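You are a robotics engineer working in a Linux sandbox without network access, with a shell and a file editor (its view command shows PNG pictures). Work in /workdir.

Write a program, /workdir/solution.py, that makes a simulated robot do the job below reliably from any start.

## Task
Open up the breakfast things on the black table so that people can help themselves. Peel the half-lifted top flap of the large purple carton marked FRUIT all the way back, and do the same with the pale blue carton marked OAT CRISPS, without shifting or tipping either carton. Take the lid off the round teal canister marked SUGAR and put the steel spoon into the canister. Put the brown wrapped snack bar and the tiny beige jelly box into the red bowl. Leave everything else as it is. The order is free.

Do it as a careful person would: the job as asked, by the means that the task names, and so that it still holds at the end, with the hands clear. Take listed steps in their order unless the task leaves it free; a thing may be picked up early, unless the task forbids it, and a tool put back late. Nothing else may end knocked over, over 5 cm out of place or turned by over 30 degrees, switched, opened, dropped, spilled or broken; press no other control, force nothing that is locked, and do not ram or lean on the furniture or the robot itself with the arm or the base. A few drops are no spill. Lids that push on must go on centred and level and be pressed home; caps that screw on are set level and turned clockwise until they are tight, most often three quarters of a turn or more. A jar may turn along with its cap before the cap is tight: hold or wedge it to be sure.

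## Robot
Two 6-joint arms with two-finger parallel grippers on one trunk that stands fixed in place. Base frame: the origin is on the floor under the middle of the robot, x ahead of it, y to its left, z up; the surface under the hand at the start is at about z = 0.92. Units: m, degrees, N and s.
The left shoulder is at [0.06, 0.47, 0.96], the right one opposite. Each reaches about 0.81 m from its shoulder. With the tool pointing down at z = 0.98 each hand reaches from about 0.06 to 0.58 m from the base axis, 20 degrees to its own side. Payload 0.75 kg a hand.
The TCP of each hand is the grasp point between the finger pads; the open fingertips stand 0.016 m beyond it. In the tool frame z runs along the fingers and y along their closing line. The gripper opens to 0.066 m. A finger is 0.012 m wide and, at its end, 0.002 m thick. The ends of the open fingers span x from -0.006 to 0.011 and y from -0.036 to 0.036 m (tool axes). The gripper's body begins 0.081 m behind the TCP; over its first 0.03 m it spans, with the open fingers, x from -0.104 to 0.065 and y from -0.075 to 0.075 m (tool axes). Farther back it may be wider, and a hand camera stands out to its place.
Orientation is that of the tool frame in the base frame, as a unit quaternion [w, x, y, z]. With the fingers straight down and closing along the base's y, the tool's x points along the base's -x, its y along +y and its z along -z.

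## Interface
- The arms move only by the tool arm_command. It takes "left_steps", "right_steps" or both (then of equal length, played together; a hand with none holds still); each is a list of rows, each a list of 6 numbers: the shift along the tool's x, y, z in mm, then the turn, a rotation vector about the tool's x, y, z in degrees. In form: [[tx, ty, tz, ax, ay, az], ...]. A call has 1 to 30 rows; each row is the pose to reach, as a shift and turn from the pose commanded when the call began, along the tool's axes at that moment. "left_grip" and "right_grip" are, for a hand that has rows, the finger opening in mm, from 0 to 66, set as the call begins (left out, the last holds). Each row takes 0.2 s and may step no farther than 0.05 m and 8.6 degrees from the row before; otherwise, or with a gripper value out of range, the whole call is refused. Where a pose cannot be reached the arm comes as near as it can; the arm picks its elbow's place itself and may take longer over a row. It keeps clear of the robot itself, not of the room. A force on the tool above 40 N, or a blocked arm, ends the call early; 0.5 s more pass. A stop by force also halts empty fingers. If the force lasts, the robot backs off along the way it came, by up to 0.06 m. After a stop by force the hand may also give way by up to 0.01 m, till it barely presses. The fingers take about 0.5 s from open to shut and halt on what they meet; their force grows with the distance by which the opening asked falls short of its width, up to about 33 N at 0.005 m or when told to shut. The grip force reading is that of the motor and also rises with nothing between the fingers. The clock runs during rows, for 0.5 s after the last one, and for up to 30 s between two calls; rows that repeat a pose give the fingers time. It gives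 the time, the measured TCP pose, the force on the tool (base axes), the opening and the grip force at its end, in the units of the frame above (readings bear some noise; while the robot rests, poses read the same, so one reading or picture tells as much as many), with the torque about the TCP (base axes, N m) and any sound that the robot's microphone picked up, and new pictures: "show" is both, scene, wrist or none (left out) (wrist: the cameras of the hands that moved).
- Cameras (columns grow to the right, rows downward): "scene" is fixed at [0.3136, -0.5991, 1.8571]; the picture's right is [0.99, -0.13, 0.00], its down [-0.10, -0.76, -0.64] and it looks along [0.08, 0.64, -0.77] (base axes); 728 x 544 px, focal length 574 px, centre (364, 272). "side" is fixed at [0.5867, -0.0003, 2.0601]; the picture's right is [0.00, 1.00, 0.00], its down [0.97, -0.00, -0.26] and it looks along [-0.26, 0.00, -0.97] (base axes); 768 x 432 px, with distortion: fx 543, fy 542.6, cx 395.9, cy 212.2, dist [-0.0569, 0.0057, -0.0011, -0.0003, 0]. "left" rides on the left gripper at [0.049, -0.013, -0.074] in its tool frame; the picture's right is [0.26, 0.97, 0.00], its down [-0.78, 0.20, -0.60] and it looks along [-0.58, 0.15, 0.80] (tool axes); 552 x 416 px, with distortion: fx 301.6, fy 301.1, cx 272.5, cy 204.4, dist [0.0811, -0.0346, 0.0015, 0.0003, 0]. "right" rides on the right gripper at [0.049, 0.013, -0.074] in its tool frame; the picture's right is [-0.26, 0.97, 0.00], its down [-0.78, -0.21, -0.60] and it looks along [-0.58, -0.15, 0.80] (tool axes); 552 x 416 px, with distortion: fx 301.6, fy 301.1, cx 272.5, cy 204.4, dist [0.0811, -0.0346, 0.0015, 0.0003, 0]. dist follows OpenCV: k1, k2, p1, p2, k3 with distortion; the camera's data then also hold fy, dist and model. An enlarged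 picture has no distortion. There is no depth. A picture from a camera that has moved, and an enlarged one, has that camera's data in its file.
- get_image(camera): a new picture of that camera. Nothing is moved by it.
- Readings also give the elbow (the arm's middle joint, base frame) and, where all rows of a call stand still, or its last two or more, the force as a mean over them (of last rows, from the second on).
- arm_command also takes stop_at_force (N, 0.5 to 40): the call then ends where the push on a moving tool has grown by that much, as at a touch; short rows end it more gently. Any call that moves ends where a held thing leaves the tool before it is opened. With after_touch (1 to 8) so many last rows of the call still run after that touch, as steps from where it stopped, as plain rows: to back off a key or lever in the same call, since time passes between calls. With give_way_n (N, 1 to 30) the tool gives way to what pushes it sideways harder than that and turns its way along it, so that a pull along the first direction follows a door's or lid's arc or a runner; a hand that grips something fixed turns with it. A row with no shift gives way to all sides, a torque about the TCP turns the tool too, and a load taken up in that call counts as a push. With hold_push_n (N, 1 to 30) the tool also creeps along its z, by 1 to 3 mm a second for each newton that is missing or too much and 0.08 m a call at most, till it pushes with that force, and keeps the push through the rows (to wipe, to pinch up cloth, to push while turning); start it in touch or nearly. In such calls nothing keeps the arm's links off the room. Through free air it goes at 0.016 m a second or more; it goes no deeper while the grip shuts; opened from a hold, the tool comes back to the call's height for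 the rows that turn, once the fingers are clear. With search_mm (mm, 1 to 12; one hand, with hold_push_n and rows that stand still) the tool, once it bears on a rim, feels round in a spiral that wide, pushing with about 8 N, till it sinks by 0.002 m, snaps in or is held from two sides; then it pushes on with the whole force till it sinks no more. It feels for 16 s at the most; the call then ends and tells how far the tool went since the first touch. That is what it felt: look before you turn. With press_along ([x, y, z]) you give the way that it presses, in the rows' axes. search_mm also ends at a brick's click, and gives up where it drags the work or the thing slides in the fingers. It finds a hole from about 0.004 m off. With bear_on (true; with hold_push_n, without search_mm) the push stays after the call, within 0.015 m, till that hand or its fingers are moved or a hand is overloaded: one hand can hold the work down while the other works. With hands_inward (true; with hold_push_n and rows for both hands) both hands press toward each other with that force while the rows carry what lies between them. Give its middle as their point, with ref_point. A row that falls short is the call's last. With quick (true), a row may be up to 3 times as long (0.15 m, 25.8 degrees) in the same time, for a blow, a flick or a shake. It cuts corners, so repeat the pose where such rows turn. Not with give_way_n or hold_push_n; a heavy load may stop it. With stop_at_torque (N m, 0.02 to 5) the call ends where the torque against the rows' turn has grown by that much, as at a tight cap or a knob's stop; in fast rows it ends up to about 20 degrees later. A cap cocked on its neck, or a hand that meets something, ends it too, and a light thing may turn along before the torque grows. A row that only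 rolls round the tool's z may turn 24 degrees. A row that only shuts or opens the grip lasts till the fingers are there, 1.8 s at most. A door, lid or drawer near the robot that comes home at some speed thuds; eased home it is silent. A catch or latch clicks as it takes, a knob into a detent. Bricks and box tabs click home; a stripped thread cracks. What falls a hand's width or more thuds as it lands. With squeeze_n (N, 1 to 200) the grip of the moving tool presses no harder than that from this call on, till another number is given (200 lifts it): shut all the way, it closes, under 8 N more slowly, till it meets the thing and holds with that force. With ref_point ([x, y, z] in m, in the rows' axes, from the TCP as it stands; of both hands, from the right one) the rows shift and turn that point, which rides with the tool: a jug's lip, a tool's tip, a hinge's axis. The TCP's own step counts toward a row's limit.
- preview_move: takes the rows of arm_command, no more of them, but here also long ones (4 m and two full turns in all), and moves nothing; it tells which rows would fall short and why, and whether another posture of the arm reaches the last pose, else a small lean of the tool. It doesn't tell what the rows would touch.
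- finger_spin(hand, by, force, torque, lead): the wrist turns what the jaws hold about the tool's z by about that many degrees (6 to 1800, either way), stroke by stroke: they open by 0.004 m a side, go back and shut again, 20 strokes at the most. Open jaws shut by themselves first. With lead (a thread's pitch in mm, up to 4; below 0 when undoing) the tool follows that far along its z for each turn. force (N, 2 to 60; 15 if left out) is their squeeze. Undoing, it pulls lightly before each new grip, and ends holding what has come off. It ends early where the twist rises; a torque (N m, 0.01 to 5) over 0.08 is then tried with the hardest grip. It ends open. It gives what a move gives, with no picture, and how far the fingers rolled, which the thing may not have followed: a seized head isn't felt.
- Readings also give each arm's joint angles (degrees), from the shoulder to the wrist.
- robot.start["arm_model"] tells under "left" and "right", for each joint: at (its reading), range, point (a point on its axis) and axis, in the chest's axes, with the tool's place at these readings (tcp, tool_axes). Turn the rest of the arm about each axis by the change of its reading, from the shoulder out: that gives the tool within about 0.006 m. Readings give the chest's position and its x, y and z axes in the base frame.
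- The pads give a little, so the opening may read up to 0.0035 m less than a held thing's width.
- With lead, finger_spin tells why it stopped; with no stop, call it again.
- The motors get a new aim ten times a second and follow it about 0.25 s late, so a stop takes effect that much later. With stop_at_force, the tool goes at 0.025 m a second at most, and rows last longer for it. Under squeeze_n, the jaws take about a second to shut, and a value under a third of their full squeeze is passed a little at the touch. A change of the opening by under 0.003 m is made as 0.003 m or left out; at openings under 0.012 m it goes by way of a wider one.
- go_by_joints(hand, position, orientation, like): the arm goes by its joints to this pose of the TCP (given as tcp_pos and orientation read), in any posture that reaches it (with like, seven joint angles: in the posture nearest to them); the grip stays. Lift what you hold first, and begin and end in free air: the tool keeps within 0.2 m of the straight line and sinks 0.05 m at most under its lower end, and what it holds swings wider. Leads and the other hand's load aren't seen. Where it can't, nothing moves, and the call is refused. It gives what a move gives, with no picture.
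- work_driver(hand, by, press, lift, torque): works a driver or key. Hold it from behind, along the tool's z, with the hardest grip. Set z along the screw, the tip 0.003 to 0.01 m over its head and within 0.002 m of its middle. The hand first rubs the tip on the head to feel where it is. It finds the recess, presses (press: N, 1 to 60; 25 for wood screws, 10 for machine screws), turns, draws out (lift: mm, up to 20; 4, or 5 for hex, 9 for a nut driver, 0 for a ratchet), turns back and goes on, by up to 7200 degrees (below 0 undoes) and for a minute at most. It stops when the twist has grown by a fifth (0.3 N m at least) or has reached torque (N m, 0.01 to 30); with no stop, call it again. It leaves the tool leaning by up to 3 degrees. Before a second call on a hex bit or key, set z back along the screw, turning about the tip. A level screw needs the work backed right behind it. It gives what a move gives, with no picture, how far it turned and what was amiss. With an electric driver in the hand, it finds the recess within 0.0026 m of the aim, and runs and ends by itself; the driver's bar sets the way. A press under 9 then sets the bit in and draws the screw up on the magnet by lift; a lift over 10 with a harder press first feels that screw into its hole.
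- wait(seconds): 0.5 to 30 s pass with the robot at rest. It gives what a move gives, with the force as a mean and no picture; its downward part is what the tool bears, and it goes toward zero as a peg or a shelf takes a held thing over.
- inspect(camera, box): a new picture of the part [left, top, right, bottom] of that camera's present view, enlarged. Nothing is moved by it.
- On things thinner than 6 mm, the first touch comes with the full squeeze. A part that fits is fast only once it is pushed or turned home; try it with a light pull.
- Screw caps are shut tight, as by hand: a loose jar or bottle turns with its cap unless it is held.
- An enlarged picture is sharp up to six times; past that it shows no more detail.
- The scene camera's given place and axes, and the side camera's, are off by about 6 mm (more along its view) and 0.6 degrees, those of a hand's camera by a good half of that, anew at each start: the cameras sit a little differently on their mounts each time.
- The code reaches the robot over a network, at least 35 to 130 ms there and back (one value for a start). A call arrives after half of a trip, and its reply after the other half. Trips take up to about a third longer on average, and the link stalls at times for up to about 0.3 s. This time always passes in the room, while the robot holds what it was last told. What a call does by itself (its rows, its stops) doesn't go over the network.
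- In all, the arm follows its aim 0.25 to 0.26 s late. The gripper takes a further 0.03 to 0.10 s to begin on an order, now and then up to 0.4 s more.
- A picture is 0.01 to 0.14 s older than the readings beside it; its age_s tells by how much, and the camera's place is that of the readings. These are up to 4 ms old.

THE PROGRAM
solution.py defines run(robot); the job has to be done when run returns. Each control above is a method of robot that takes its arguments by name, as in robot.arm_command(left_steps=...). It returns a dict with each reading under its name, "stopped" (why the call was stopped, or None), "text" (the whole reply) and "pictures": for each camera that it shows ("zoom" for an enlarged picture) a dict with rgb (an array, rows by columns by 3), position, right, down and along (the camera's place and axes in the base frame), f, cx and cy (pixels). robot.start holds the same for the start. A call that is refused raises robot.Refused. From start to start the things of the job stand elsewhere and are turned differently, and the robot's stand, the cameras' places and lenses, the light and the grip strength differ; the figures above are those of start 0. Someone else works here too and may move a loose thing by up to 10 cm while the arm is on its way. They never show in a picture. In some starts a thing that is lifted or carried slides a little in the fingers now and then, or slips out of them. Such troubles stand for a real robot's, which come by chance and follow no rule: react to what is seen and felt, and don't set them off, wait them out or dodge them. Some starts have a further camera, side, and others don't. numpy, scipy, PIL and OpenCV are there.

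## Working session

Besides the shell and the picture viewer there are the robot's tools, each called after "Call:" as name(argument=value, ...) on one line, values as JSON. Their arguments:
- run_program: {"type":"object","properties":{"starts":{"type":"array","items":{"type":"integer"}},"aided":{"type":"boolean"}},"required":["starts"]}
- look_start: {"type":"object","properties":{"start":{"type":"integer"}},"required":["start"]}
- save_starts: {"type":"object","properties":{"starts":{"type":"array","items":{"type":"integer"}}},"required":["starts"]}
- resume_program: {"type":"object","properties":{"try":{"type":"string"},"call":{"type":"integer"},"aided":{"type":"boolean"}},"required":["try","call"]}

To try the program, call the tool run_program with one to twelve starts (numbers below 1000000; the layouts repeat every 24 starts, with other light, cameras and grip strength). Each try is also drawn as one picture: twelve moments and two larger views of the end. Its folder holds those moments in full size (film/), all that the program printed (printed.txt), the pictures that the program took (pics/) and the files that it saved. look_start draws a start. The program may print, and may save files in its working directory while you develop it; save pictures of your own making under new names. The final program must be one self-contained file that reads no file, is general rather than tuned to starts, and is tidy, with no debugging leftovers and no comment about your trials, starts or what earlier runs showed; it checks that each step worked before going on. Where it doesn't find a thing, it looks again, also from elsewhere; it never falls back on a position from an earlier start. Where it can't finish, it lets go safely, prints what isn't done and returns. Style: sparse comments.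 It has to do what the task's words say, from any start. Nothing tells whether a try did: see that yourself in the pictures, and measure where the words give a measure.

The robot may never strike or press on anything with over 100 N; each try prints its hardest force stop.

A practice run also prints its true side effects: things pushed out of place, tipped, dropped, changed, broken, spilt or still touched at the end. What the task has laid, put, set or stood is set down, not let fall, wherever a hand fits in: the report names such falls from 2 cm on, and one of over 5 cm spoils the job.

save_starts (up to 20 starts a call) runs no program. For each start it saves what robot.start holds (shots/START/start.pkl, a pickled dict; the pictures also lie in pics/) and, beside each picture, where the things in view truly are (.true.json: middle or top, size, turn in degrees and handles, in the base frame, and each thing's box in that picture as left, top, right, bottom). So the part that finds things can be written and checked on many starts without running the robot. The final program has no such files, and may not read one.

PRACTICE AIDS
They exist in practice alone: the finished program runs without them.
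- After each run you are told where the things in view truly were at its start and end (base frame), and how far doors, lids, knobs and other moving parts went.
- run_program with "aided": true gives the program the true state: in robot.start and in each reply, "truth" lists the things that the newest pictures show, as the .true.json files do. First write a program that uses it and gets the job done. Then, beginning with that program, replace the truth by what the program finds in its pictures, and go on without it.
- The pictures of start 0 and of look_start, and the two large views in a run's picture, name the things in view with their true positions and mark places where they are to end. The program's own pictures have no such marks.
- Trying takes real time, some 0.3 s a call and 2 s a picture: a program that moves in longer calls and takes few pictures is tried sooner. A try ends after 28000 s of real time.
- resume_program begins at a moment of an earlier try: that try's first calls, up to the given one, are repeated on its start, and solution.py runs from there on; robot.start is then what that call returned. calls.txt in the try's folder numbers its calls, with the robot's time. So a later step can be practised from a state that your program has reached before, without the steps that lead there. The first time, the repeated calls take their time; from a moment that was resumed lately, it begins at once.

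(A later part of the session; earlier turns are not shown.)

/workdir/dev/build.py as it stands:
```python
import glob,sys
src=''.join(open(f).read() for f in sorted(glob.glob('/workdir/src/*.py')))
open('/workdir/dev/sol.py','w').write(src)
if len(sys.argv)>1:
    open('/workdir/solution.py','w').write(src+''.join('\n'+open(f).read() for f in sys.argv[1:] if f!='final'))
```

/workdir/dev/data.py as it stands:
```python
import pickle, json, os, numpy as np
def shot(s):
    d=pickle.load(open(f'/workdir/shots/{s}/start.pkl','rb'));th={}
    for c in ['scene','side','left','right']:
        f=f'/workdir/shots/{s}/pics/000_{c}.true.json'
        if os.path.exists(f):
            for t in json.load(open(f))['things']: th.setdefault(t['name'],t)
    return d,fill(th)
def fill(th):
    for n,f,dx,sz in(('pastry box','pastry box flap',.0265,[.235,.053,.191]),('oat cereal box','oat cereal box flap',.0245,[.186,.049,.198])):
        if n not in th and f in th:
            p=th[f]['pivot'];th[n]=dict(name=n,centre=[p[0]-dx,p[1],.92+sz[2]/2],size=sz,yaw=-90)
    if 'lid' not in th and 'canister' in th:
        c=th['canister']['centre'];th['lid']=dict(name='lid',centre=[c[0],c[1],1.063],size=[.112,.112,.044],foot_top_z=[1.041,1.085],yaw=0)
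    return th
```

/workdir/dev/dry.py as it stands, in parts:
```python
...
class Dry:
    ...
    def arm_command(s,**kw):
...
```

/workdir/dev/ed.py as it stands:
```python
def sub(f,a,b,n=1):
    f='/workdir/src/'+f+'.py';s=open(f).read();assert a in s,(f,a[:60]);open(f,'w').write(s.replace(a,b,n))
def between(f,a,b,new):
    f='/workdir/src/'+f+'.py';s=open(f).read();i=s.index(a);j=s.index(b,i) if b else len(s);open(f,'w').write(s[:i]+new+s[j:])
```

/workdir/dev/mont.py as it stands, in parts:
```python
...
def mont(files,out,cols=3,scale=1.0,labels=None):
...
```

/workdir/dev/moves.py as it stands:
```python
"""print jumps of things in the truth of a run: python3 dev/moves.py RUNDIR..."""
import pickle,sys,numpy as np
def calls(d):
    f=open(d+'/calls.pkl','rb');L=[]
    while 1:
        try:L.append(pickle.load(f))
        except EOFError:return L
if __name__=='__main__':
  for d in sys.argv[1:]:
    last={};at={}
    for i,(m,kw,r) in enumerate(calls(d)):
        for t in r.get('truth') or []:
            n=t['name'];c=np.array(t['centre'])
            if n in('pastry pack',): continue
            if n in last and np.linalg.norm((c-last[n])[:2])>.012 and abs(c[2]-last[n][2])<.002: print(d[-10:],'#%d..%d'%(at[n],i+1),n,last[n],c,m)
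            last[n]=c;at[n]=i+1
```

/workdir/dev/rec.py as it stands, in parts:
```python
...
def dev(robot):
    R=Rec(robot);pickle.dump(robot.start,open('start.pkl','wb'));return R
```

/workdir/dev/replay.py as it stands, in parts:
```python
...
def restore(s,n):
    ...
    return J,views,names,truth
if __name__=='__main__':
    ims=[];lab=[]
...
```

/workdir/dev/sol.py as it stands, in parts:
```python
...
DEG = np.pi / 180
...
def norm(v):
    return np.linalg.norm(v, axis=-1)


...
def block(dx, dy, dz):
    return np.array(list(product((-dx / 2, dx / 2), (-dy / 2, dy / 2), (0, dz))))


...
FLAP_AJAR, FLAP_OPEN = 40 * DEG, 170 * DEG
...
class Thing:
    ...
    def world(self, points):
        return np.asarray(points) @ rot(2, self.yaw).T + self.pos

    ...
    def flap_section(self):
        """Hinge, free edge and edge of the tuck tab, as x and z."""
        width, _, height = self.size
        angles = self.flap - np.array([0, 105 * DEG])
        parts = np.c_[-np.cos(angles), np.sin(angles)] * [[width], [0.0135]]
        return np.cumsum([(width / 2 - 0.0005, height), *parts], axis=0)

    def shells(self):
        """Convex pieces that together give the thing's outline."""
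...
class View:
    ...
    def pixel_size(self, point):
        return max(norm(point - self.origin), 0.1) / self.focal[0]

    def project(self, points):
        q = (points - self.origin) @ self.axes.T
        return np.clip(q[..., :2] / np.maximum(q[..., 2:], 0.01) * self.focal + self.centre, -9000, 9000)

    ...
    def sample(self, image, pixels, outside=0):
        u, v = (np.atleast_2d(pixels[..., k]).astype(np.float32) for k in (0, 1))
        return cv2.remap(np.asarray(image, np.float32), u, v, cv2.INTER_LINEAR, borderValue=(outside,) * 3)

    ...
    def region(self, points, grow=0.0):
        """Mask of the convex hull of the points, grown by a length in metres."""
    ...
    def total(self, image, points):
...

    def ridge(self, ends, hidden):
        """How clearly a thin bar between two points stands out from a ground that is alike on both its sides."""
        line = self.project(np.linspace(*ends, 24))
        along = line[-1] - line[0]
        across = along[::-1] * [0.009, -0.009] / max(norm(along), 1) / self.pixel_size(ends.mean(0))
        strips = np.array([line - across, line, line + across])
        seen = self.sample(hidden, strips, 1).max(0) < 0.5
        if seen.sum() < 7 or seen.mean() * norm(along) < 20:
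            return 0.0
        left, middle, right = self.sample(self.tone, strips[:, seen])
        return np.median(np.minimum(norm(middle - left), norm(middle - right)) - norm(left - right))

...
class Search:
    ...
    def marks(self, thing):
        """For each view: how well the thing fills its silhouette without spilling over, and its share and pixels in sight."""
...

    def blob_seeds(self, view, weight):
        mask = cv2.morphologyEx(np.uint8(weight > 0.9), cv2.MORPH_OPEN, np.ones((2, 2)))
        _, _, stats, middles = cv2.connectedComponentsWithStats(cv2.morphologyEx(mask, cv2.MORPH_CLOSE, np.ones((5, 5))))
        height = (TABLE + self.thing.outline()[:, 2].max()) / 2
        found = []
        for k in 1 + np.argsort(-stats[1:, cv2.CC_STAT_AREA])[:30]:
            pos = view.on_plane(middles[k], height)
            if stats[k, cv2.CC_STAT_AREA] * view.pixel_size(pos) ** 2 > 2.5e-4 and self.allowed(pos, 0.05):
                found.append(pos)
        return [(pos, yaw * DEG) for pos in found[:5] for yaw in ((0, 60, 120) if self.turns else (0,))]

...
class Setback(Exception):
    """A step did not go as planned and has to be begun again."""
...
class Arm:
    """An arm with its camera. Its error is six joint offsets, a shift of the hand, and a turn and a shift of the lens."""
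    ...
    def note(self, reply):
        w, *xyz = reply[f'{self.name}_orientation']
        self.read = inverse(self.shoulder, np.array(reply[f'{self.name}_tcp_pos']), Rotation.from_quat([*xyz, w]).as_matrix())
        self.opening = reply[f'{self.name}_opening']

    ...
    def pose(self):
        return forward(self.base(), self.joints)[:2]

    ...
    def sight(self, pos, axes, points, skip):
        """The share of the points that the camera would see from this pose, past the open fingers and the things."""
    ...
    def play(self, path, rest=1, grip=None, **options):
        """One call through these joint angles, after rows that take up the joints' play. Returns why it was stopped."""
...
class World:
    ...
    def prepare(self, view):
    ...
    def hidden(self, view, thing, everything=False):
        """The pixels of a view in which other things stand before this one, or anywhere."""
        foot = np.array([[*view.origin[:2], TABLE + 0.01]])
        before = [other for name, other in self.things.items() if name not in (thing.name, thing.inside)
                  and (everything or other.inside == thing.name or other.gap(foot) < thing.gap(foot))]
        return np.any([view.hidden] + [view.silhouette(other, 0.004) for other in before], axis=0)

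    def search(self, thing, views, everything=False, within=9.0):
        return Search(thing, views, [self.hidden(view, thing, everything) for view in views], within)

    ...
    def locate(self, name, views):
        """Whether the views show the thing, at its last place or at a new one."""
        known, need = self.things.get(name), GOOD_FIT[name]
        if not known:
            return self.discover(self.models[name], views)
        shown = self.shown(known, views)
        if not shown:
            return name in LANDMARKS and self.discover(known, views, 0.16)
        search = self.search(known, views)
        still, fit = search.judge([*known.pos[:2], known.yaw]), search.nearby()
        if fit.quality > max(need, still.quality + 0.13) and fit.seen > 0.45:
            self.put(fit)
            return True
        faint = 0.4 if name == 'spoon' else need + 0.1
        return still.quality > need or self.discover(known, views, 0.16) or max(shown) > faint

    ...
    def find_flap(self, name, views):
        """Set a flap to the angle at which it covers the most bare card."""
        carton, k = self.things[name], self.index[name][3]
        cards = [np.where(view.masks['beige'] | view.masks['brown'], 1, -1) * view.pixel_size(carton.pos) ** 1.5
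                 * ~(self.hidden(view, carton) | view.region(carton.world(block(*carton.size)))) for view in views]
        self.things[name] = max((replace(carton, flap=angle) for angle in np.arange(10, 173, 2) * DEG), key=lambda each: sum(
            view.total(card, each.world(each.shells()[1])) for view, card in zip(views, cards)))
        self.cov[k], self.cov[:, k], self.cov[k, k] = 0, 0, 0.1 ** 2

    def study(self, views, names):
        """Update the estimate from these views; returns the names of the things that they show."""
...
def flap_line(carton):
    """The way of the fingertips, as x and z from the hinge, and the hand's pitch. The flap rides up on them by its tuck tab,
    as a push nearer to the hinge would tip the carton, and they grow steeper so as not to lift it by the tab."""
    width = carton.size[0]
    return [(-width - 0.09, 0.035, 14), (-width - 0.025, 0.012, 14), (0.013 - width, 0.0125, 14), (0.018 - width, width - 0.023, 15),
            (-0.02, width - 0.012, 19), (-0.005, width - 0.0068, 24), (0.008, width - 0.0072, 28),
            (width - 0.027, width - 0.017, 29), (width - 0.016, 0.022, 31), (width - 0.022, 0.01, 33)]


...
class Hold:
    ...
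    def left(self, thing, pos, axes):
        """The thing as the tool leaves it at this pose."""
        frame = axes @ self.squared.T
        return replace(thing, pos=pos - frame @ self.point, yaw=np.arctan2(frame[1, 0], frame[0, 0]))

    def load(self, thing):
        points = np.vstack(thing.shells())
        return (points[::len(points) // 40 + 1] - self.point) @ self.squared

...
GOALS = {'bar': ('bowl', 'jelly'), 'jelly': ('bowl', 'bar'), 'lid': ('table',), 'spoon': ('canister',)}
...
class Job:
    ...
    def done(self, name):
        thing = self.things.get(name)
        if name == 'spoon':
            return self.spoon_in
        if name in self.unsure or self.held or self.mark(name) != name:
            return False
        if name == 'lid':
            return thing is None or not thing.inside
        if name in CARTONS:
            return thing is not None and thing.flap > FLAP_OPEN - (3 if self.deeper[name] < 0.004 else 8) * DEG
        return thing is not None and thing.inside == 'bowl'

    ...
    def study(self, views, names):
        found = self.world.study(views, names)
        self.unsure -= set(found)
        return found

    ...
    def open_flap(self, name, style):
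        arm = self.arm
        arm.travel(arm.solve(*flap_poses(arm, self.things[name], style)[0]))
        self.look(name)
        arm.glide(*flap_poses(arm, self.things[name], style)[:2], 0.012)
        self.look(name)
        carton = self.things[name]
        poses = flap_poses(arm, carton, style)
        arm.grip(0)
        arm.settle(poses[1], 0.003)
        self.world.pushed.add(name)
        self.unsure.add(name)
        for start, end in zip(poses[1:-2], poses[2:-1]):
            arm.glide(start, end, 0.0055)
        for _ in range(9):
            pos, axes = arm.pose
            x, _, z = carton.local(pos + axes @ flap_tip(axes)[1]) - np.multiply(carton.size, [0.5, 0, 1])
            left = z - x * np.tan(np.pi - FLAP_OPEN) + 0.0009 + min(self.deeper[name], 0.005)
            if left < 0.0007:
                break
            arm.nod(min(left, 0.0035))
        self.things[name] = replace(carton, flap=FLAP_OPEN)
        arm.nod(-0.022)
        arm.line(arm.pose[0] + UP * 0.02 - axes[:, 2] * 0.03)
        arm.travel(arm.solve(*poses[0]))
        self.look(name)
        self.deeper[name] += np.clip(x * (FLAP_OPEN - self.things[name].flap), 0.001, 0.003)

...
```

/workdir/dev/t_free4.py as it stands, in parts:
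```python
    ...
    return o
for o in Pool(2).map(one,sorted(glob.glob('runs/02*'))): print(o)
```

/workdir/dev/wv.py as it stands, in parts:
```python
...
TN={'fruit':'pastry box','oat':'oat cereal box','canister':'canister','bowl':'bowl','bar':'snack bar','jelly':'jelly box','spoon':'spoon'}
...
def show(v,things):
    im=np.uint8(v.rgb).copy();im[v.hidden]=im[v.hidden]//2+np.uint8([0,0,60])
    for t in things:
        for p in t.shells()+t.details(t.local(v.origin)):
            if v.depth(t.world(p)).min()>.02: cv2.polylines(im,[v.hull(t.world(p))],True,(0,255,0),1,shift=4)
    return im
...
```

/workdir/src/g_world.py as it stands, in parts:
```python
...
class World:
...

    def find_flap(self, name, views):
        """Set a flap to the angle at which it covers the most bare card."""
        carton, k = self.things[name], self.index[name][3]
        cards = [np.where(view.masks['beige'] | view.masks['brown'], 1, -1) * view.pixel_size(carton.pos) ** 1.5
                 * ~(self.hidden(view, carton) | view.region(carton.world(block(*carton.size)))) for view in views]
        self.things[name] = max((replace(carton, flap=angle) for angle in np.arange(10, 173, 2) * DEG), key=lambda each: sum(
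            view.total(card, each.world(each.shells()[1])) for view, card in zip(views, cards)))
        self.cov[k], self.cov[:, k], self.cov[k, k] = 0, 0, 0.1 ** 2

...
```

View /workdir/view/m.png

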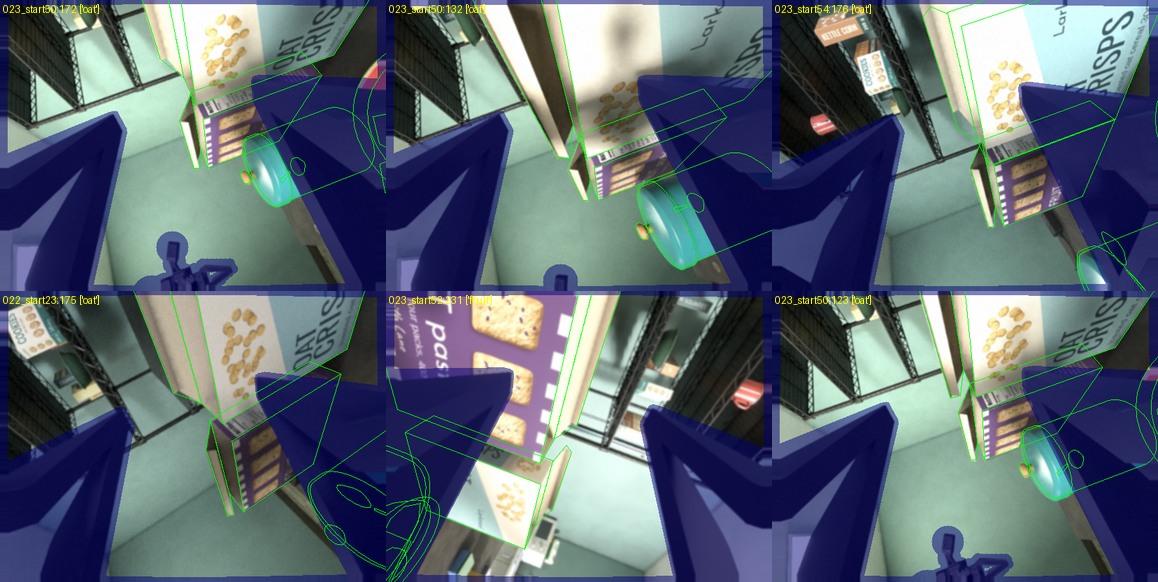

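```bash
cd /workdir; python3 - <<'E'
import sys;sys.path.insert(0,'/workdir/dev')
from ed import *
sub('d_find','''    def blob_seeds(''','''    def gain(self, fit):
        """How much better a fit is than the thing's known place, in the views that show both."""
        old, new = self.marks(self.thing), self.marks(fit)
        weight = np.minimum(old, new)[:, 1] ** 2 / [view.pixel_size(fit.pos) for view in self.views]
        return (new - old)[:, 0] @ weight / max(weight.sum(), 1e-9)

    def blob_seeds(''')
sub('g_world',"if fit.quality > max(need, still.quality + 0.13) and fit.seen > 0.45:","if fit.quality > need and fit.seen > 0.45 and search.gain(fit) > 0.13:")
sub('g_world',"""        cards = [np.where(view.masks['beige'] | view.masks['brown'], 1, -1) * view.pixel_size(carton.pos) ** 1.5
                 * ~(self.hidden(view, carton) | view.region(carton.world(block(*carton.size)))) for view in views]""",
"""        cards = [np.where(view.masks['beige'] | view.masks['brown'], 0.1 + 0.9 * view.table, -1) * view.pixel_size(carton.pos) ** 1.5
                 * ~(self.hidden(view, carton) | view.region(carton.world(block(*carton.size)))) for view in views]""")
sub('h_plan',"(-width - 0.09, 0.035, 14)","(-width - 0.085, 0.06, 24)")
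sub('i_job',"+ 0.0009 + min(self.deeper[name], 0.005)","+ 0.0009 + min(self.deeper[name], 0.003)")
sub('i_job',"""        self.deeper[name] += np.clip(x * (FLAP_OPEN - self.things[name].flap), 0.001, 0.003)""","""        short = FLAP_OPEN - self.things[name].flap
        if short < 18 * DEG:
            self.deeper[name] += np.clip(x * short, 0.001, 0.0025)""")
sub('i_job',"(3 if self.deeper[name] < 0.004 else 8)","(3 if self.deeper[name] < 0.0035 else 9)")
E
python3 dev/build.py final; cat > dev/t_flapest.py <<'E'
"""flap estimate in all post-push studies"""
import sys;sys.path.insert(0,'/workdir/dev')
from replay import *
import replay,re,os
from multiprocessing import Pool
def one(d):
    replay.rdir=lambda s:d;out=[];last={}
    for l in open(d+'/dev.txt'):
        m=re.match(r"  study(\d+) \['(oat|fruit)'\]",l)
        if not m: continue
        n,k=int(m[1]),m[2]
        if n-last.get(k,999)>25:
            J,views,names,truth=restore(0,n);W=J.world;W.pushed.add(k)
            if os.environ.get('NOSIDE'): views=[v for v in views if v.camera.name!='side']
            f=W.study(views,names);t=W.things[k];T=truth[TN[k]+' flap'];e=(t.pos+[t.size[0]/2,0,0]-T['pivot'])[:2]*1000
            out.append((t.flap/DEG-T['now'],*e,'%s:%d'%(d[5:],n),f))
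        last[k]=n
    return out
R=sum(Pool(2).map(one,sorted(glob.glob('runs/'+sys.argv[1]))),[]);A=np.array([r[:3] for r in R]);print(len(R),'mean',A.mean(0),'sd',A.std(0))
for r in R:
    if abs(r[0])>2.5 or abs(r[1])>4 or abs(r[2])>6 or not r[4]: print(np.round(r[:3],1),*r[3:])
E
OMP_NUM_THREADS=1 python3 dev/t_flapest.py '02*'; NOSIDE=1 OMP_NUM_THREADS=1 python3 dev/t_flapest.py '02*'
```

```text
73 mean [ 1.13  0.37 -1.13] sd [4.08 1.14 2.28]
[14.9  1.1 -2.1] 020_start8:347 ['fruit']
[13.5  0.9 -2.1] 020_start8:401 ['fruit']
[ 8.7 -1.8 -2.6] 022_start25:180 ['oat']
[-24.1   0.6  -1.3] 023_start50:282 ['oat']
[13.2  1.9  0.9] 023_start53:233 ['fruit']
[ 0.1  2.2 -6.5] 023_start57:234 ['fruit']
73 mean [ 1.58  0.48 -1.23] sd [3.16 1.54 2.49]
[ 2.1  1.4 -7.3] 020_start2:285 ['fruit']
[ 0.6  1.6 -7. ] 020_start2:339 ['fruit']
[-0.3  1.6 -7.1] 020_start2:393 ['fruit']
[15.2  0.3 -2.8] 020_start8:347 ['fruit']
[14.7  0.1 -2.9] 020_start8:401 ['fruit']
[ 1.   1.1 -6.8] 021_start13:227 ['fruit']
[14.3 -6.1 -2.2] 022_start25:180 ['oat']
[-0.1  0.1 -0.5] 023_start50:282 []
[-0.  -2.1 -0.2] 023_start50:339 []
[13.3  2.5  0.3] 023_start53:233 ['fruit']
[0.9 5.  0.6] 023_start54:238 ['fruit']
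[ 0.   2.2 -6.9] 023_start57:234 ['fruit']
```

```bash
cd /workdir; cat > dev/t_flapest2.py <<'E'
import sys;sys.path.insert(0,'/workdir/dev')
from replay import *
import replay
ims=[];lab=[]
for a in sys.argv[1:]:
    d,n=a.split(':');replay.rdir=lambda s:'runs/'+d
    J,views,names,truth=restore(0,int(n));W=J.world;k=names[0]
    for v in views: W.prepare(v)
    W.find_flap(k,views);a0=W.things[k].flap/DEG;f=W.study(views,names);t=W.things[k];print(a,'scan %.0f -> %.0f true %.0f'%(a0,t.flap/DEG,truth[TN[k]+' flap']['now']))
    for v in views[:2]:
        im=show(v,[t]);c=np.clip(v.project(t.world([.03,0,.2])).astype(int),110,np.array(v.shape[::-1])-110);ims.append(im[c[1]-110:c[1]+110,c[0]-110:c[0]+110].copy());lab.append(a[-6:])
mont(ims,'view/m.png',4,1.3,lab)
E
OMP_NUM_THREADS=1 python3 dev/t_flapest2.py 020_start8:347 023_start50:282 023_start53:233 022_start25:180
```

```text
020_start8:347 scan 168 -> 172 true 157
023_start50:282 scan 150 -> 146 true 170
023_start53:233 scan 172 -> 181 true 168
022_start25:180 scan 146 -> 141 true 126
```

View /workdir/view/m.png

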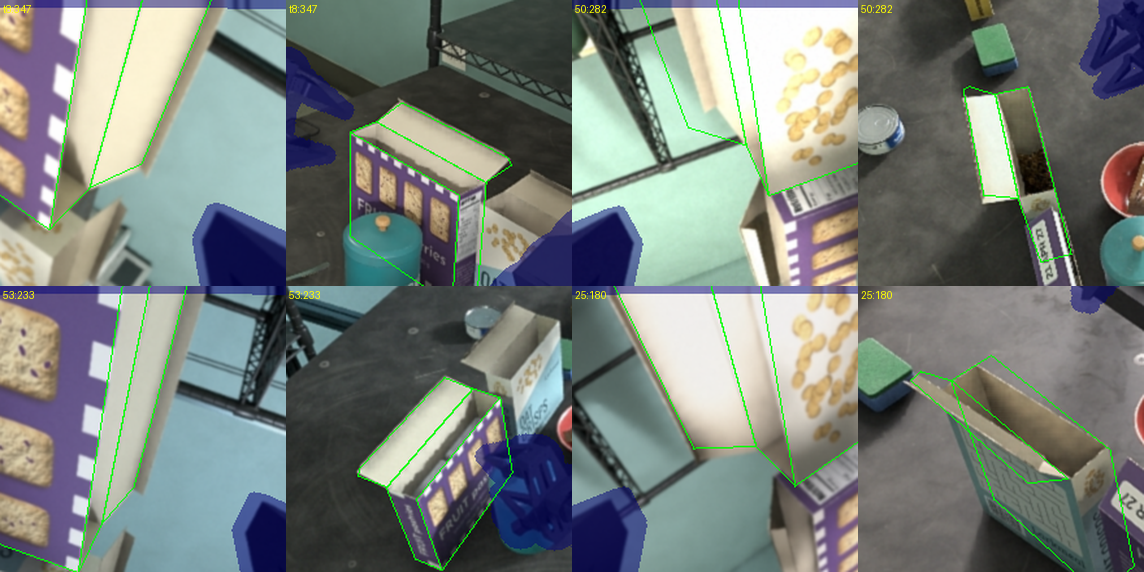

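```bash
cd /workdir; cp src/g_world.py /tmp/g_world_area.py; python3 - <<'E'
import sys;sys.path.insert(0,'/workdir/dev')
from ed import *
sub('c_view','''    def ridge(self, ends, hidden):''','''    def crease(self, ends, hidden):
        """How clear an edge runs between two points, in the part that is in sight."""
        line = self.project(np.linspace(*ends, 40))
        across = (line[-1] - line[0])[::-1] * [1, -1] / max(norm(line[-1] - line[0]), 1)
        steps = np.r_[-1:1:5j] * max(1, 0.002 / self.pixel_size(ends.mean(0)))
        near, far = (self.sample(self.tone, line + (steps[:, None, None] + side) * across) for side in (-1, 1))
        seen = self.sample(hidden, line, 1)[0] < 0.5
        return (norm((near - far)[:, seen].sum(1)).max() * seen.sum()) ** 0.5 / len(line)

    def ridge(self, ends, hidden):''')
between('g_world','    def find_flap(','        self.cov[k], self.cov[:, k], self.cov[k, k] = 0, 0, 0.1 ** 2','''    def find_flap(self, name, views):
        """Set a flap to the angle at which both its free edge and that of its tab show best."""
        carton, k = self.things[name], self.index[name][3]
        masks, half = [np.float32(self.hidden(view, carton)) for view in views], carton.size[1] / 2 - 0.01
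        self.things[name] = max((replace(carton, flap=angle) for angle in np.arange(30, 173) * DEG), key=lambda each: sum(
            view.crease(each.world([(x, -half, z), (x, half, z)]), mask) for view, mask in zip(views, masks) for x, z in each.flap_section()[1:]))
''')
sub('g_world',"self.cov[k, k] = 0, 0, 0.1 ** 2","self.cov[k, k] = 0, 0, 0.02 ** 2")
E
python3 dev/build.py final; sed -i 's/ or abs(r\[2\])>6//' dev/t_flapest.py; OMP_NUM_THREADS=1 python3 dev/t_flapest.py '02*' | head -24
```

```text
73 mean [-2.1   0.3  -1.11] sd [16.44  1.28  2.28]
[2.5 2.3 1.4] 020_start20:176 ['oat']
[ 2.5 -1.6 -2.2] 020_start7:423 ['fruit']
[ 2.7 -0.3 -0.9] 020_start8:184 ['oat']
[-5.1  0.2 -1. ] 020_start8:236 ['oat']
[-9.3 -0.4  1.3] 021_start11:172 ['oat']
[-15.8  -0.7  -0.8] 021_start15:170 ['oat']
[-8.8  0.2 -0.2] 021_start16:170 ['oat']
[ 8.7 -5.3 -1.8] 022_start25:180 ['oat']
[-138.1   -1.3   -0.8] 023_start50:339 ['oat']
[-15.7  -0.   -1. ] 023_start50:394 ['oat']
[-12.3   0.9  -0.8] 023_start50:451 ['oat']
```

```bash
cd /workdir; cat > dev/t_flapest3.py <<'E'
import sys;sys.path.insert(0,'/workdir/dev')
from replay import *
import replay,re,os
from multiprocessing import Pool
A=np.arange(30,173)*DEG
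def one(d):
    replay.rdir=lambda s:d;out=[];last={}
    for l in open(d+'/dev.txt'):
        m=re.match(r"  study(\d+) \['(oat|fruit)'\]",l)
        if not m: continue
        n,k=int(m[1]),m[2]
        if n-last.get(k,-999)>25:
            J,views,names,truth=restore(0,n);W=J.world
            for v in views: W.prepare(v)
            c=W.things[k];half=c.size[1]/2-.01;E=[];C=[]
            for v in views:
                h=W.hidden(v,c);mask=np.float32(h);free=~(h|v.region(c.world(block(*c.size))));card=v.masks['beige']|v.masks['brown'];e=[];a_=[]
                maps=[np.float32(free&m_) for m_ in(card&v.table,card&~v.table,~card)]
                for a in A:
                    t=replace(c,flap=a);e.append([v.crease(t.world([(x,-half,z),(x,half,z)]),mask) for x,z in t.flap_section()[1:]])
                    a_.append([v.total(m_,t.world(t.shells()[1]))*v.pixel_size(c.pos)**2/(c.size[0]*c.size[1]) for m_ in maps])
                E.append(e);C.append(a_)
            out.append(('%s:%d'%(d[5:].replace('_start','/'),n),truth[TN[k]+' flap']['now'],[v.camera.name for v in views],np.array(E),np.array(C)))
        last[k]=n
    return out
if __name__=='__main__':
    pickle.dump(sum(Pool(2).map(one,sorted(glob.glob('runs/02*')+glob.glob('runs/01[6-9]*'))),[]),open('/tmp/flapest.pkl','wb'))
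E
OMP_NUM_THREADS=1 python3 dev/t_flapest3.py; cat > dev/t_flapest4.py <<'E'
import pickle,numpy as np,itertools
R=pickle.load(open('/tmp/flapest.pkl','rb'));A=np.arange(30,173);print(len(R),sorted(int(r[1]) for r in R if 42<r[1]<165))
def ev(we,ww,off,p,noside=False):
    err=[]
    for nm,t,cams,E,C in R:
        k=[i for i,c in enumerate(cams) if not(noside and c=='side')];w=np.array([ww if cams[i] in('left','right') else 1 for i in k])[:,None]
        e=(E[k]**p).sum(2) if p else np.sqrt(E[k].prod(2))*2
        s=we*e.sum(0)+(w*(C[k]@[1,off,-1])).sum(0);err.append(A[s.argmax()]-t)
    return np.array(err)
res=[]
for P in itertools.product((0,.5,1,2,4,8),(.5,1,2),(0,.1,.5,1),(0,1)):
    e=np.r_[ev(*P),ev(*P,True)];res.append((np.minimum(abs(e),25).mean()+20*(abs(e)>7).mean(),P,(abs(e)>7).sum(),(abs(e)>18).sum()))
for r in sorted(res)[:6]+[r for r in sorted(res) if r[1][0]==0][:1]: print(r)
P=sorted(res)[0][1]
for ns in(0,1): print([(r[0],int(r[1]),int(e)) for r,e in zip(R,ev(*P,ns)) if abs(e)>7])
E
python3 dev/t_flapest4.py
```

```text
multiprocessing.pool.RemoteTraceback: 
"""
Traceback (most recent call last):
  File "/workdir/dev/t_flapest3.py", line 8, in one
    for l in open(d+'/dev.txt'):
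             ~~~~^^^^^^^^^^^^^^
FileNotFoundError: [Errno 2] No such file or directory: 'runs/018_start5/dev.txt'
"""

The above exception was the direct cause of the following exception:

Traceback (most recent call last):
  File "/workdir/dev/t_flapest3.py", line 27, in <module>
    pickle.dump(sum(Pool(2).map(one,sorted(glob.glob('runs/02*')+glob.glob('runs/01[6-9]*'))),[]),open('/tmp/flapest.pkl','wb'))
                    ~~~~~~~~~~~^^^^^^^^^^^^^^^^^^^^^^^^^^^^^^^^^^^^^^^^^^^^^^^^^^^^^^^^^^^^^^
FileNotFoundError: [Errno 2] No such file or directory: 'runs/018_start5/dev.txt'
Traceback (most recent call last):
  File "/workdir/dev/t_flapest4.py", line 2, in <module>
    R=pickle.load(open('/tmp/flapest.pkl','rb'));A=np.arange(30,173);print(len(R),sorted(int(r[1]) for r in R if 42<r[1]<165))
                  ~~~~^^^^^^^^^^^^^^^^^^^^^^^^^
FileNotFoundError: [Errno 2] No such file or directory: '/tmp/flapest.pkl'
```

```bash
cd /workdir; sed -i "s/runs\/01\[6-9\]\*/runs\/01[679]*/" dev/t_flapest3.py; OMP_NUM_THREADS=1 python3 dev/t_flapest3.py 2>&1 | tail -2; python3 dev/t_flapest4.py
```

```text
    raise self._value
FileNotFoundError: [Errno 2] No such file or directory: 'runs/019_start5/dev.txt'Traceback (most recent call last):
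  File "/workdir/dev/t_flapest4.py", line 2, in <module>
    R=pickle.load(open('/tmp/flapest.pkl','rb'));A=np.arange(30,173);print(len(R),sorted(int(r[1]) for r in R if 42<r[1]<165))
                  ~~~~^^^^^^^^^^^^^^^^^^^^^^^^^
FileNotFoundError: [Errno 2] No such file or directory: '/tmp/flapest.pkl'
```

```bash
cd /workdir; sed -i "s/runs\/01\[679\]\*/runs\/01[67]*/" dev/t_flapest3.py; OMP_NUM_THREADS=1 python3 dev/t_flapest3.py 2>&1 | tail -2; python3 dev/t_flapest4.py
```

```text
171 [111, 126, 129, 144, 144, 146, 147, 150, 154, 156, 156, 156, 156, 157, 159, 160, 160, 162, 162, 162, 163, 164, 164, 164, 164]
(np.float64(2.7935672514619885), (0.5, 2, 0.5, 0), np.int64(11), np.int64(0))
(np.float64(2.794736842105263), (0.5, 2, 0.5, 1), np.int64(11), np.int64(0))
(np.float64(2.7970760233918126), (0.5, 2, 0.1, 1), np.int64(10), np.int64(0))
(np.float64(2.83391812865497), (0.5, 2, 0, 1), np.int64(10), np.int64(0))
(np.float64(2.9409356725146196), (0.5, 2, 0, 0), np.int64(11), np.int64(0))
(np.float64(2.9432748538011695), (0.5, 2, 0.1, 0), np.int64(11), np.int64(0))
(np.float64(3.8763157894736837), (0, 2, 1, 0), np.int64(18), np.int64(8))
[('016/10:205', 170, -8), ('016/5:252', 129, 14), ('017/5:266', 147, 8), ('017/6:160', 111, -9), ('022/25:180', 126, 7), ('023/50:394', 170, -15), ('023/50:451', 170, -12)]
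[('016/10:205', 170, -8), ('016/5:252', 129, 14), ('017/5:266', 147, 8), ('017/6:160', 111, -9)]
```

```bash
cd /workdir; python3 - <<'E'
import sys;sys.path.insert(0,'/workdir/dev')
from ed import *
between('g_world','    def find_flap(','        self.cov[k], self.cov[:, k], self.cov[k, k] = 0, 0, 0.02 ** 2','''    def find_flap(self, name, views):
        """Set a flap to the angle at which it covers bare card, and its own edge and that of its tab show."""
        carton, k = self.things[name], self.index[name][3]
        masks, half = [self.hidden(view, carton) for view in views], carton.size[1] / 2 - 0.01
        cards = [np.where(view.masks['beige'] | view.masks['brown'], 0.1 + 0.9 * view.table, -1) * 10 * view.pixel_size(carton.pos) ** 1.5
                 * ~(mask | view.region(carton.world(block(*carton.size)))) for view, mask in zip(views, masks)]

        def score(each):
            edges = [each.world([(x, -half, z), (x, half, z)]) for x, z in each.flap_section()[1:]]
            return sum(view.total(card, each.world(each.shells()[1])) + sum(view.crease(edge, mask) for edge in edges)
                       for view, card, mask in zip(views, cards, masks))
        self.things[name] = max((replace(carton, flap=angle) for angle in np.arange(10, 173) * DEG), key=score)
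''')
E
python3 dev/build.py final; OMP_NUM_THREADS=1 python3 dev/t_flapest.py '02*' | head -24;  NOSIDE=1 OMP_NUM_THREADS=1 python3 dev/t_flapest.py '02*' | head -24
```

```text
73 mean [-3.54  0.27 -1.11] sd [26.06  1.27  2.28]
[2.5 2.3 1.4] 020_start20:176 ['oat']
[ 2.5 -1.6 -2.2] 020_start7:423 ['fruit']
[ 3.9 -0.3 -0.9] 020_start8:184 ['oat']
[ 2.6  0.5 -2.3] 020_start8:347 ['fruit']
[-8.8  0.2 -0.2] 021_start16:170 ['oat']
[ 9.9 -5.1 -1.7] 022_start25:180 ['oat']
[-158.5   -1.    -1.1] 023_start50:394 ['oat']
[-158.5   -0.2   -1.1] 023_start50:451 ['oat']
73 mean [-3.35  0.36 -1.19] sd [26.02  1.66  2.5 ]
[ 3.1  0.8 -4.7] 020_start2:176 ['oat']
[ 3.7  1.3 -7.1] 020_start2:285 ['fruit']
[2.7 2.3 1.5] 020_start20:176 ['oat']
[ 3.  -1.3 -2.2] 020_start7:300 ['fruit']
[ 2.6 -1.3 -2.1] 020_start7:423 ['fruit']
[ 4.7 -0.4 -1.1] 020_start8:184 ['oat']
[ 3.5 -0.5 -1.5] 020_start8:236 ['oat']
[ 2.8 -8.3 -2. ] 022_start25:180 ['oat']
[-0.1  0.1 -0.5] 023_start50:282 []
[-0.  -2.1 -0.2] 023_start50:339 []
[-158.    -1.1   -1.1] 023_start50:394 ['oat']
[-158.5   -0.1   -1. ] 023_start50:451 ['oat']
[0.  5.1 0.6] 023_start54:238 ['fruit']
```

```bash
cd /workdir; python3 - <<'E'
import sys;sys.path.insert(0,'/workdir/dev')
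from ed import *
sub('g_world',"np.arange(10, 173) * DEG","np.arange(30, 173) * DEG")
E
python3 dev/build.py final; OMP_NUM_THREADS=1 python3 dev/t_flapest.py '023*' | head; OMP_NUM_THREADS=1 python3 dev/dry.py | grep -v "All done\.$" ; grep -c . solution.py; python3 dev/moves.py runs/023_*
```

```text
21 mean [-1.11  0.79 -1.13] sd [4.26 0.85 2.4 ]
[-15.7  -0.   -1. ] 023_start50:394 ['oat']
[-12.3   0.9  -0.8] 023_start50:451 ['oat']
1414
23_start55 #309..310 spoon [0.425 0.13  0.929] [0.423 0.107 0.929] arm_command
23_start57 #308..309 spoon [0.41  0.3   0.929] [0.419 0.308 0.929] arm_command
23_start57 #315..316 spoon [0.452 0.295 1.175] [0.434 0.152 1.174] arm_command
23_start57 #316..317 spoon [0.434 0.152 1.174] [0.375 0.101 1.174] arm_command
```

```bash
cd /workdir; cat > dev/e11.py <<'E'
import random
def run(robot):
    """dev: each thing is let fall once on its way; no side camera"""
    R=dev(robot);R.start={**R.start,'pictures':{k:v for k,v in R.start['pictures'].items() if k!='side'}};pickle.dump(R.start,open('start.pkl','wb'))
    J=Job(R);left={n:random.choice((2,3,3,4)) for n in GOALS};play=Arm.play
    def dropping(arm,*a,**k):
        if J.held and arm.load is not None:
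            n=J.held[0].name;left[n]-=1
            if left[n]==-1:
                for g in(66,0): arm.note(R.arm_command(**{arm.name+'_steps':[[0]*6]*4,arm.name+'_grip':g,'squeeze_n':200}))
                raise Setback('TEST DROP '+n+' from '+str(np.round(arm.pose[0],2)))
        return play(arm,*a,**k)
    Arm.play=dropping
    J.run()
E
python3 dev/build.py dev/rec.py dev/e11.py
```

```text
(no output)
```

Call:
run_program(starts=[72,75,80,82], aided=true)

```text
start 72: the program ran to its end; ended at 739 s after 577 calls; force stops 0; side effects: canister/cap on the floor; canister/cap is still touched; picture: runs/024_start72/film.png
truly, at the start (base frame, m): pastry box flap middle [0.552, 0.208, 1.13], turned to 39.6 degrees (shut 0.0, open 170.0); oat cereal box flap middle [0.552, -0.042, 1.135], turned to 39.8 degrees (shut 0.0, open 170.0); canister middle [0.386, 0.162, 0.987], turned 76.0 degrees; spoon middle [0.343, 0.324, 0.929], turned 164.0 degrees; snack bar middle [0.341, -0.225, 0.931], turned 60.0 degrees; bowl middle [0.364, -0.055, 0.946], turned 172.0 degrees; jelly box middle [0.565, -0.3, 0.945], turned -176.0 degrees; lid middle [0.386, 0.162, 1.063], turned 76.0 degrees; sponge middle [0.57, -0.495, 0.936]; pastry pack middle [0.539, 0.262, 0.994], turned -90.0 degrees; raisin box middle [0.347, -0.788, 0.987], turned 0.0 degrees; camera power brick middle [0.595, 0.385, 0.935], turned -90.0 degrees; pastry box middle [0.55, 0.208, 1.015], turned -90.0 degrees; shortbread box middle [0.583, -0.675, 0.957], turned -87.0 degrees; can of soup middle [0.478, -0.79, 0.975], turned -70.0 degrees; right table drawer middle [0.425, -0.58, 0.781], slid to 0.0 (shut 0.0, open 0.33)
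truly, at the end (base frame, m): pastry box flap middle [0.607, 0.208, 1.117], turned to 170.0 degrees (shut 0.0, open 170.0); oat cereal box flap middle [0.602, -0.042, 1.124], turned to 170.0 degrees (shut 0.0, open 170.0); canister middle [0.386, 0.161, 0.987], turned 77.0 degrees; spoon middle [0.413, 0.145, 1.014], turned 140.0 degrees; snack bar middle [0.37, -0.061, 0.962], turned 64.0 degrees; bowl middle [0.368, -0.056, 0.946], turned 175.0 degrees; jelly box middle [0.34, -0.045, 0.952], turned -111.0 degrees; sponge middle [0.57, -0.495, 0.936]; pastry pack middle [0.539, 0.262, 0.994], turned -90.0 degrees; raisin box middle [0.347, -0.788, 0.987], turned 0.0 degrees; camera power brick middle [0.595, 0.385, 0.935], turned -90.0 degrees; pastry box middle [0.55, 0.208, 1.015], turned -90.0 degrees; shortbread box middle [0.583, -0.675, 0.957], turned -87.0 degrees; can of soup middle [0.478, -0.79, 0.975], turned -70.0 degrees; camera mains cord middle [0.416, 0.474, 0.761]; right table drawer middle [0.425, -0.58, 0.781], slid to 0.0 (shut 0.0, open 0.33)
truly, parts that move: pastry box flap turns from 0 (shut) to 170 (open) degrees: 39.6 at the start, 39.6 to 170 on the way, 170 at the end; oat cereal box flap turns from 0 (shut) to 170 (open) degrees: 39.8 at the start, 39.8 to 170 on the way, 170 at the end; right table drawer slides from 0 (shut) to 330 (open) mm: 0 at the start, 0 to 0 on the way, 0 at the end; left table drawer slides from 0 (shut) to 330 (open) mm: 0 at the start, 0 to 0 on the way, -0 at the end
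Setback: TEST DROP bar from [ 0.34 -0.23  1.01]
Setback: TEST DROP jelly from [ 0.5  -0.32  1.09]
Setback: the right arm stopped in row 6 (right hand): the held thing left the tool; the commanded pose is now the measured one
Setback: the jelly was not found
Setback: TEST DROP lid from [0.38 0.16 1.15]
Setback: something is in the way to the lid
Setback: something is in the way to the lid
Setback: something is in the way to the lid
Setback: something is in the way to the lid
Setback: something is in the way to the lid
Setback: something is in the way to the lid
Setback: something is in the way to the lid
Setback: the lid is not in view
Setback: the lid was not found
Setback: TEST DROP spoon from [0.39 0.16 1.23]
All done.

start 75: the program ran to its end; ended at 749 s after 584 calls; force stops 3, the hardest at 40 N; side effects: jelly box was dropped, not set down; jelly box was let fall 7 cm into its place; picture: runs/024_start75/film.png
truly, at the start (base frame, m): pastry box flap middle [0.552, 0.194, 1.13], turned to 39.6 degrees (shut 0.0, open 170.0); oat cereal box flap middle [0.552, -0.056, 1.135], turned to 39.8 degrees (shut 0.0, open 170.0); canister middle [0.417, 0.153, 0.987], turned 3.0 degrees; spoon middle [0.401, 0.288, 0.929], turned 4.0 degrees; snack bar middle [0.314, -0.204, 0.931], turned -140.0 degrees; bowl middle [0.384, -0.049, 0.946], turned 166.0 degrees; jelly box middle [0.606, -0.251, 0.945], turned 79.0 degrees; sponge middle [0.57, -0.495, 0.936]; lid middle [0.417, 0.153, 1.063], turned 3.0 degrees; raisin box middle [0.347, -0.788, 0.987], turned 0.0 degrees; pastry pack middle [0.539, 0.248, 0.994], turned -90.0 degrees; camera power brick middle [0.595, 0.385, 0.935], turned -90.0 degrees; pastry pack middle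 [0.561, 0.248, 0.994], turned -90.0 degrees; shortbread box middle [0.583, -0.675, 0.957], turned -87.0 degrees; pastry box middle [0.55, 0.194, 1.015], turned -90.0 degrees; can of soup middle [0.478, -0.79, 0.975], turned -70.0 degrees
truly, at the end (base frame, m): pastry box flap middle [0.606, 0.194, 1.118], turned to 167.8 degrees (shut 0.0, open 170.0); oat cereal box flap middle [0.602, -0.056, 1.124], turned to 169.2 degrees (shut 0.0, open 170.0); canister middle [0.418, 0.153, 0.987], turned 3.0 degrees; spoon middle [0.432, 0.138, 1.009], turned 138.0 degrees; snack bar middle [0.384, -0.044, 0.962], turned -133.0 degrees; bowl middle [0.385, -0.048, 0.946], turned 166.0 degrees; jelly box middle [0.405, -0.067, 0.963], turned 47.0 degrees; lid middle [0.364, 0.392, 0.942], turned 36.0 degrees; sponge middle [0.57, -0.495, 0.936]; raisin box middle [0.347, -0.788, 0.987], turned 0.0 degrees; pastry pack middle [0.539, 0.248, 0.994], turned -90.0 degrees; camera power brick middle [0.595, 0.385, 0.935], turned -90.0 degrees; pastry pack middle [0.561, 0.248, 0.994], turned -90.0 degrees; shortbread box middle [0.583, -0.675, 0.957], turned -87.0 degrees; pastry box middle [0.55, 0.194, 1.015], turned -90.0 degrees; can of soup middle [0.478, -0.79, 0.975], turned -70.0 degrees
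truly, parts that move: pastry box flap turns from 0 (shut) to 170 (open) degrees: 39.6 at the start, 39.6 to 167.8 on the way, 167.8 at the end; oat cereal box flap turns from 0 (shut) to 170 (open) degrees: 39.8 at the start, 39.8 to 169.2 on the way, 169.2 at the end; right table drawer slides from 0 (shut) to 330 (open) mm: 0 at the start, 0 to 0 on the way, 0 at the end; left table drawer slides from 0 (shut) to 330 (open) mm: 0 at the start, 0 to 0 on the way, 0 at the end
Setback: the right arm stopped in row 5 (right hand): the held thing left the tool; the commanded pose is now the measured one
Setback: TEST DROP bar from [ 0.31 -0.21  0.94]
Setback: TEST DROP jelly from [ 0.41 -0.08  1.04]
Setback: TEST DROP lid from [0.41 0.16 1.16]
Setback: something is in the way to the lid
Setback: something is in the way to the lid
Setback: something is in the way to the lid
Setback: something is in the way to the lid
Setback: something is in the way to the lid
Setback: the spoon is not in view
Setback: TEST DROP spoon from [0.32 0.23 1.01]
Setback: the left arm stopped in row 5 (left hand): the held thing left the tool; the commanded pose is now the measured one
All done.

start 80: the program ran to its end; ended at 678 s after 467 calls; force stops 0; side effects: none; picture: runs/024_start80/film.png
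truly, at the start (base frame, m): pastry box flap middle [0.552, 0.064, 1.13], turned to 39.6 degrees (shut 0.0, open 170.0); oat cereal box flap middle [0.552, -0.186, 1.135], turned to 39.8 degrees (shut 0.0, open 170.0); canister middle [0.435, 0.001, 0.987], turned 7.0 degrees; spoon middle [0.353, 0.143, 0.929], turned -179.0 degrees; snack bar middle [0.38, -0.296, 0.931], turned 0.0 degrees; bowl middle [0.352, -0.185, 0.946], turned 7.0 degrees; jelly box middle [0.41, -0.389, 0.945], turned 82.0 degrees; raisin box middle [0.347, -0.688, 0.987], turned 0.0 degrees; can of soup middle [0.478, -0.69, 0.975], turned -70.0 degrees; sponge middle [0.57, -0.395, 0.936]; shortbread box middle [0.583, -0.575, 0.957], turned -87.0 degrees; camera power brick middle [0.595, 0.485, 0.935], turned -90.0 degrees; rice cake box middle [0.365, -0.816, 1.005], turned -96.0 degrees; right table drawer middle [0.425, -0.48, 0.781], slid to 0.0 (shut 0.0, open 0.33); oat cereal box middle [0.55, -0.186, 1.019], turned -90.0 degrees; camera mains cord middle [0.416, 0.574, 0.761]
truly, at the end (base frame, m): pastry box flap middle [0.606, 0.064, 1.118], turned to 168.9 degrees (shut 0.0, open 170.0); oat cereal box flap middle [0.602, -0.186, 1.124], turned to 169.4 degrees (shut 0.0, open 170.0); canister middle [0.436, 0.002, 0.987], turned 7.0 degrees; spoon middle [0.353, 0.145, 0.929], turned -179.0 degrees; snack bar middle [0.347, -0.179, 0.961], turned 47.0 degrees; bowl middle [0.348, -0.18, 0.946], turned 8.0 degrees; jelly box middle [0.37, -0.201, 0.964], turned 47.0 degrees; raisin box middle [0.347, -0.688, 0.987], turned 0.0 degrees; can of soup middle [0.478, -0.69, 0.975], turned -70.0 degrees; sponge middle [0.57, -0.395, 0.936]; shortbread box middle [0.583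, -0.575, 0.957], turned -87.0 degrees; camera power brick middle [0.595, 0.485, 0.935], turned -90.0 degrees; rice cake box middle [0.365, -0.816, 1.005], turned -96.0 degrees; right table drawer middle [0.425, -0.48, 0.781], slid to 0.0 (shut 0.0, open 0.33); oat cereal box middle [0.55, -0.186, 1.019], turned -90.0 degrees; lid middle [0.344, 0.126, 0.942], turned 59.0 degrees
truly, parts that move: pastry box flap turns from 0 (shut) to 170 (open) degrees: 39.6 at the start, 39.6 to 168.9 on the way, 168.9 at the end; oat cereal box flap turns from 0 (shut) to 170 (open) degrees: 39.8 at the start, 39.8 to 169.4 on the way, 169.4 at the end; right table drawer slides from 0 (shut) to 330 (open) mm: 0 at the start, 0 to 0 on the way, 0 at the end; left table drawer slides from 0 (shut) to 330 (open) mm: 0 at the start, 0 to 0 on the way, 0 at the end
Setback: TEST DROP bar from [ 0.39 -0.31  1.01]
Setback: the jelly has moved
Setback: the jelly has moved
Setback: TEST DROP jelly from [ 0.32 -0.41  1.04]
Setback: TEST DROP lid from [0.39 0.07 1.22]
Setback: the lid was not found
Setback: the spoon is not in view
Setback: the spoon is not in view
Setback: the spoon was not found
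Setback: the spoon was not found
Setback: the spoon was not found
Not done: spoon into the canister.

start 82: the program ran to its end; ended at 538 s after 414 calls; force stops 0; side effects: canister/cap on the floor; picture: runs/024_start82/film.png
truly, at the start (base frame, m): pastry box flap middle [0.552, 0.099, 1.13], turned to 39.6 degrees (shut 0.0, open 170.0); oat cereal box flap middle [0.552, -0.151, 1.135], turned to 39.8 degrees (shut 0.0, open 170.0); canister middle [0.362, 0.041, 0.987], turned 130.0 degrees; spoon middle [0.342, 0.276, 0.929], turned 158.0 degrees; snack bar middle [0.378, -0.337, 0.931], turned -118.0 degrees; bowl middle [0.362, -0.144, 0.946], turned 98.0 degrees; jelly box middle [0.6, -0.306, 0.945], turned -18.0 degrees; raisin box middle [0.347, -0.688, 0.987], turned 0.0 degrees; can of soup middle [0.478, -0.69, 0.975], turned -70.0 degrees; sponge middle [0.57, -0.395, 0.936]; shortbread box middle [0.583, -0.575, 0.957], turned -87.0 degrees; camera power brick middle [0.595, 0.485, 0.935], turned -90.0 degrees; rice cake box middle [0.365, -0.816, 1.005], turned -96.0 degrees; right table drawer middle [0.425, -0.48, 0.781], slid to 0.0 (shut 0.0, open 0.33); pastry pack middle [0.539, 0.153, 0.994], turned -90.0 degrees; camera mains cord middle [0.416, 0.574, 0.761]
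truly, at the end (base frame, m): pastry box flap middle [0.606, 0.099, 1.117], turned to 170.0 degrees (shut 0.0, open 170.0); oat cereal box flap middle [0.602, -0.151, 1.125], turned to 167.0 degrees (shut 0.0, open 170.0); canister middle [0.362, 0.041, 0.987], turned 130.0 degrees; spoon middle [0.354, 0.035, 1.003], turned -11.0 degrees; snack bar middle [0.369, -0.149, 0.963], turned -137.0 degrees; bowl middle [0.364, -0.145, 0.946], turned 100.0 degrees; jelly box middle [0.344, -0.122, 0.952], turned 41.0 degrees; raisin box middle [0.347, -0.688, 0.987], turned 0.0 degrees; can of soup middle [0.478, -0.69, 0.975], turned -70.0 degrees; sponge middle [0.57, -0.395, 0.936]; shortbread box middle [0.583, -0.575, 0.957], turned -87.0 degrees; camera power brick middle [0.595, 0.485, 0.935], turned -90.0 degrees; rice cake box middle [0.365, -0.816, 1.005], turned -96.0 degrees; right table drawer middle [0.425, -0.48, 0.781], slid to 0.0 (shut 0.0, open 0.33); pastry pack middle [0.539, 0.153, 0.994], turned -90.0 degrees; camera mains cord middle [0.416, 0.574, 0.761]
truly, parts that move: pastry box flap turns from 0 (shut) to 170 (open) degrees: 39.6 at the start, 39.6 to 170 on the way, 170 at the end; oat cereal box flap turns from 0 (shut) to 170 (open) degrees: 39.8 at the start, 39.8 to 167 on the way, 167 at the end; right table drawer slides from 0 (shut) to 330 (open) mm: 0 at the start, 0 to 0 on the way, 0 at the end; left table drawer slides from 0 (shut) to 330 (open) mm: 0 at the start, 0 to 0 on the way, -0 at the end
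Setback: TEST DROP bar from [ 0.38 -0.33  1.07]
Setback: the right arm stopped in row 5 (right hand): the held thing left the tool; the commanded pose is now the measured one
Setback: TEST DROP jelly from [ 0.45 -0.36  1.16]
Setback: TEST DROP lid from [0.36 0.06 1.16]
Setback: the lid was not found
Setback: TEST DROP spoon from [0.33 0.09 1.29]
All done.
```

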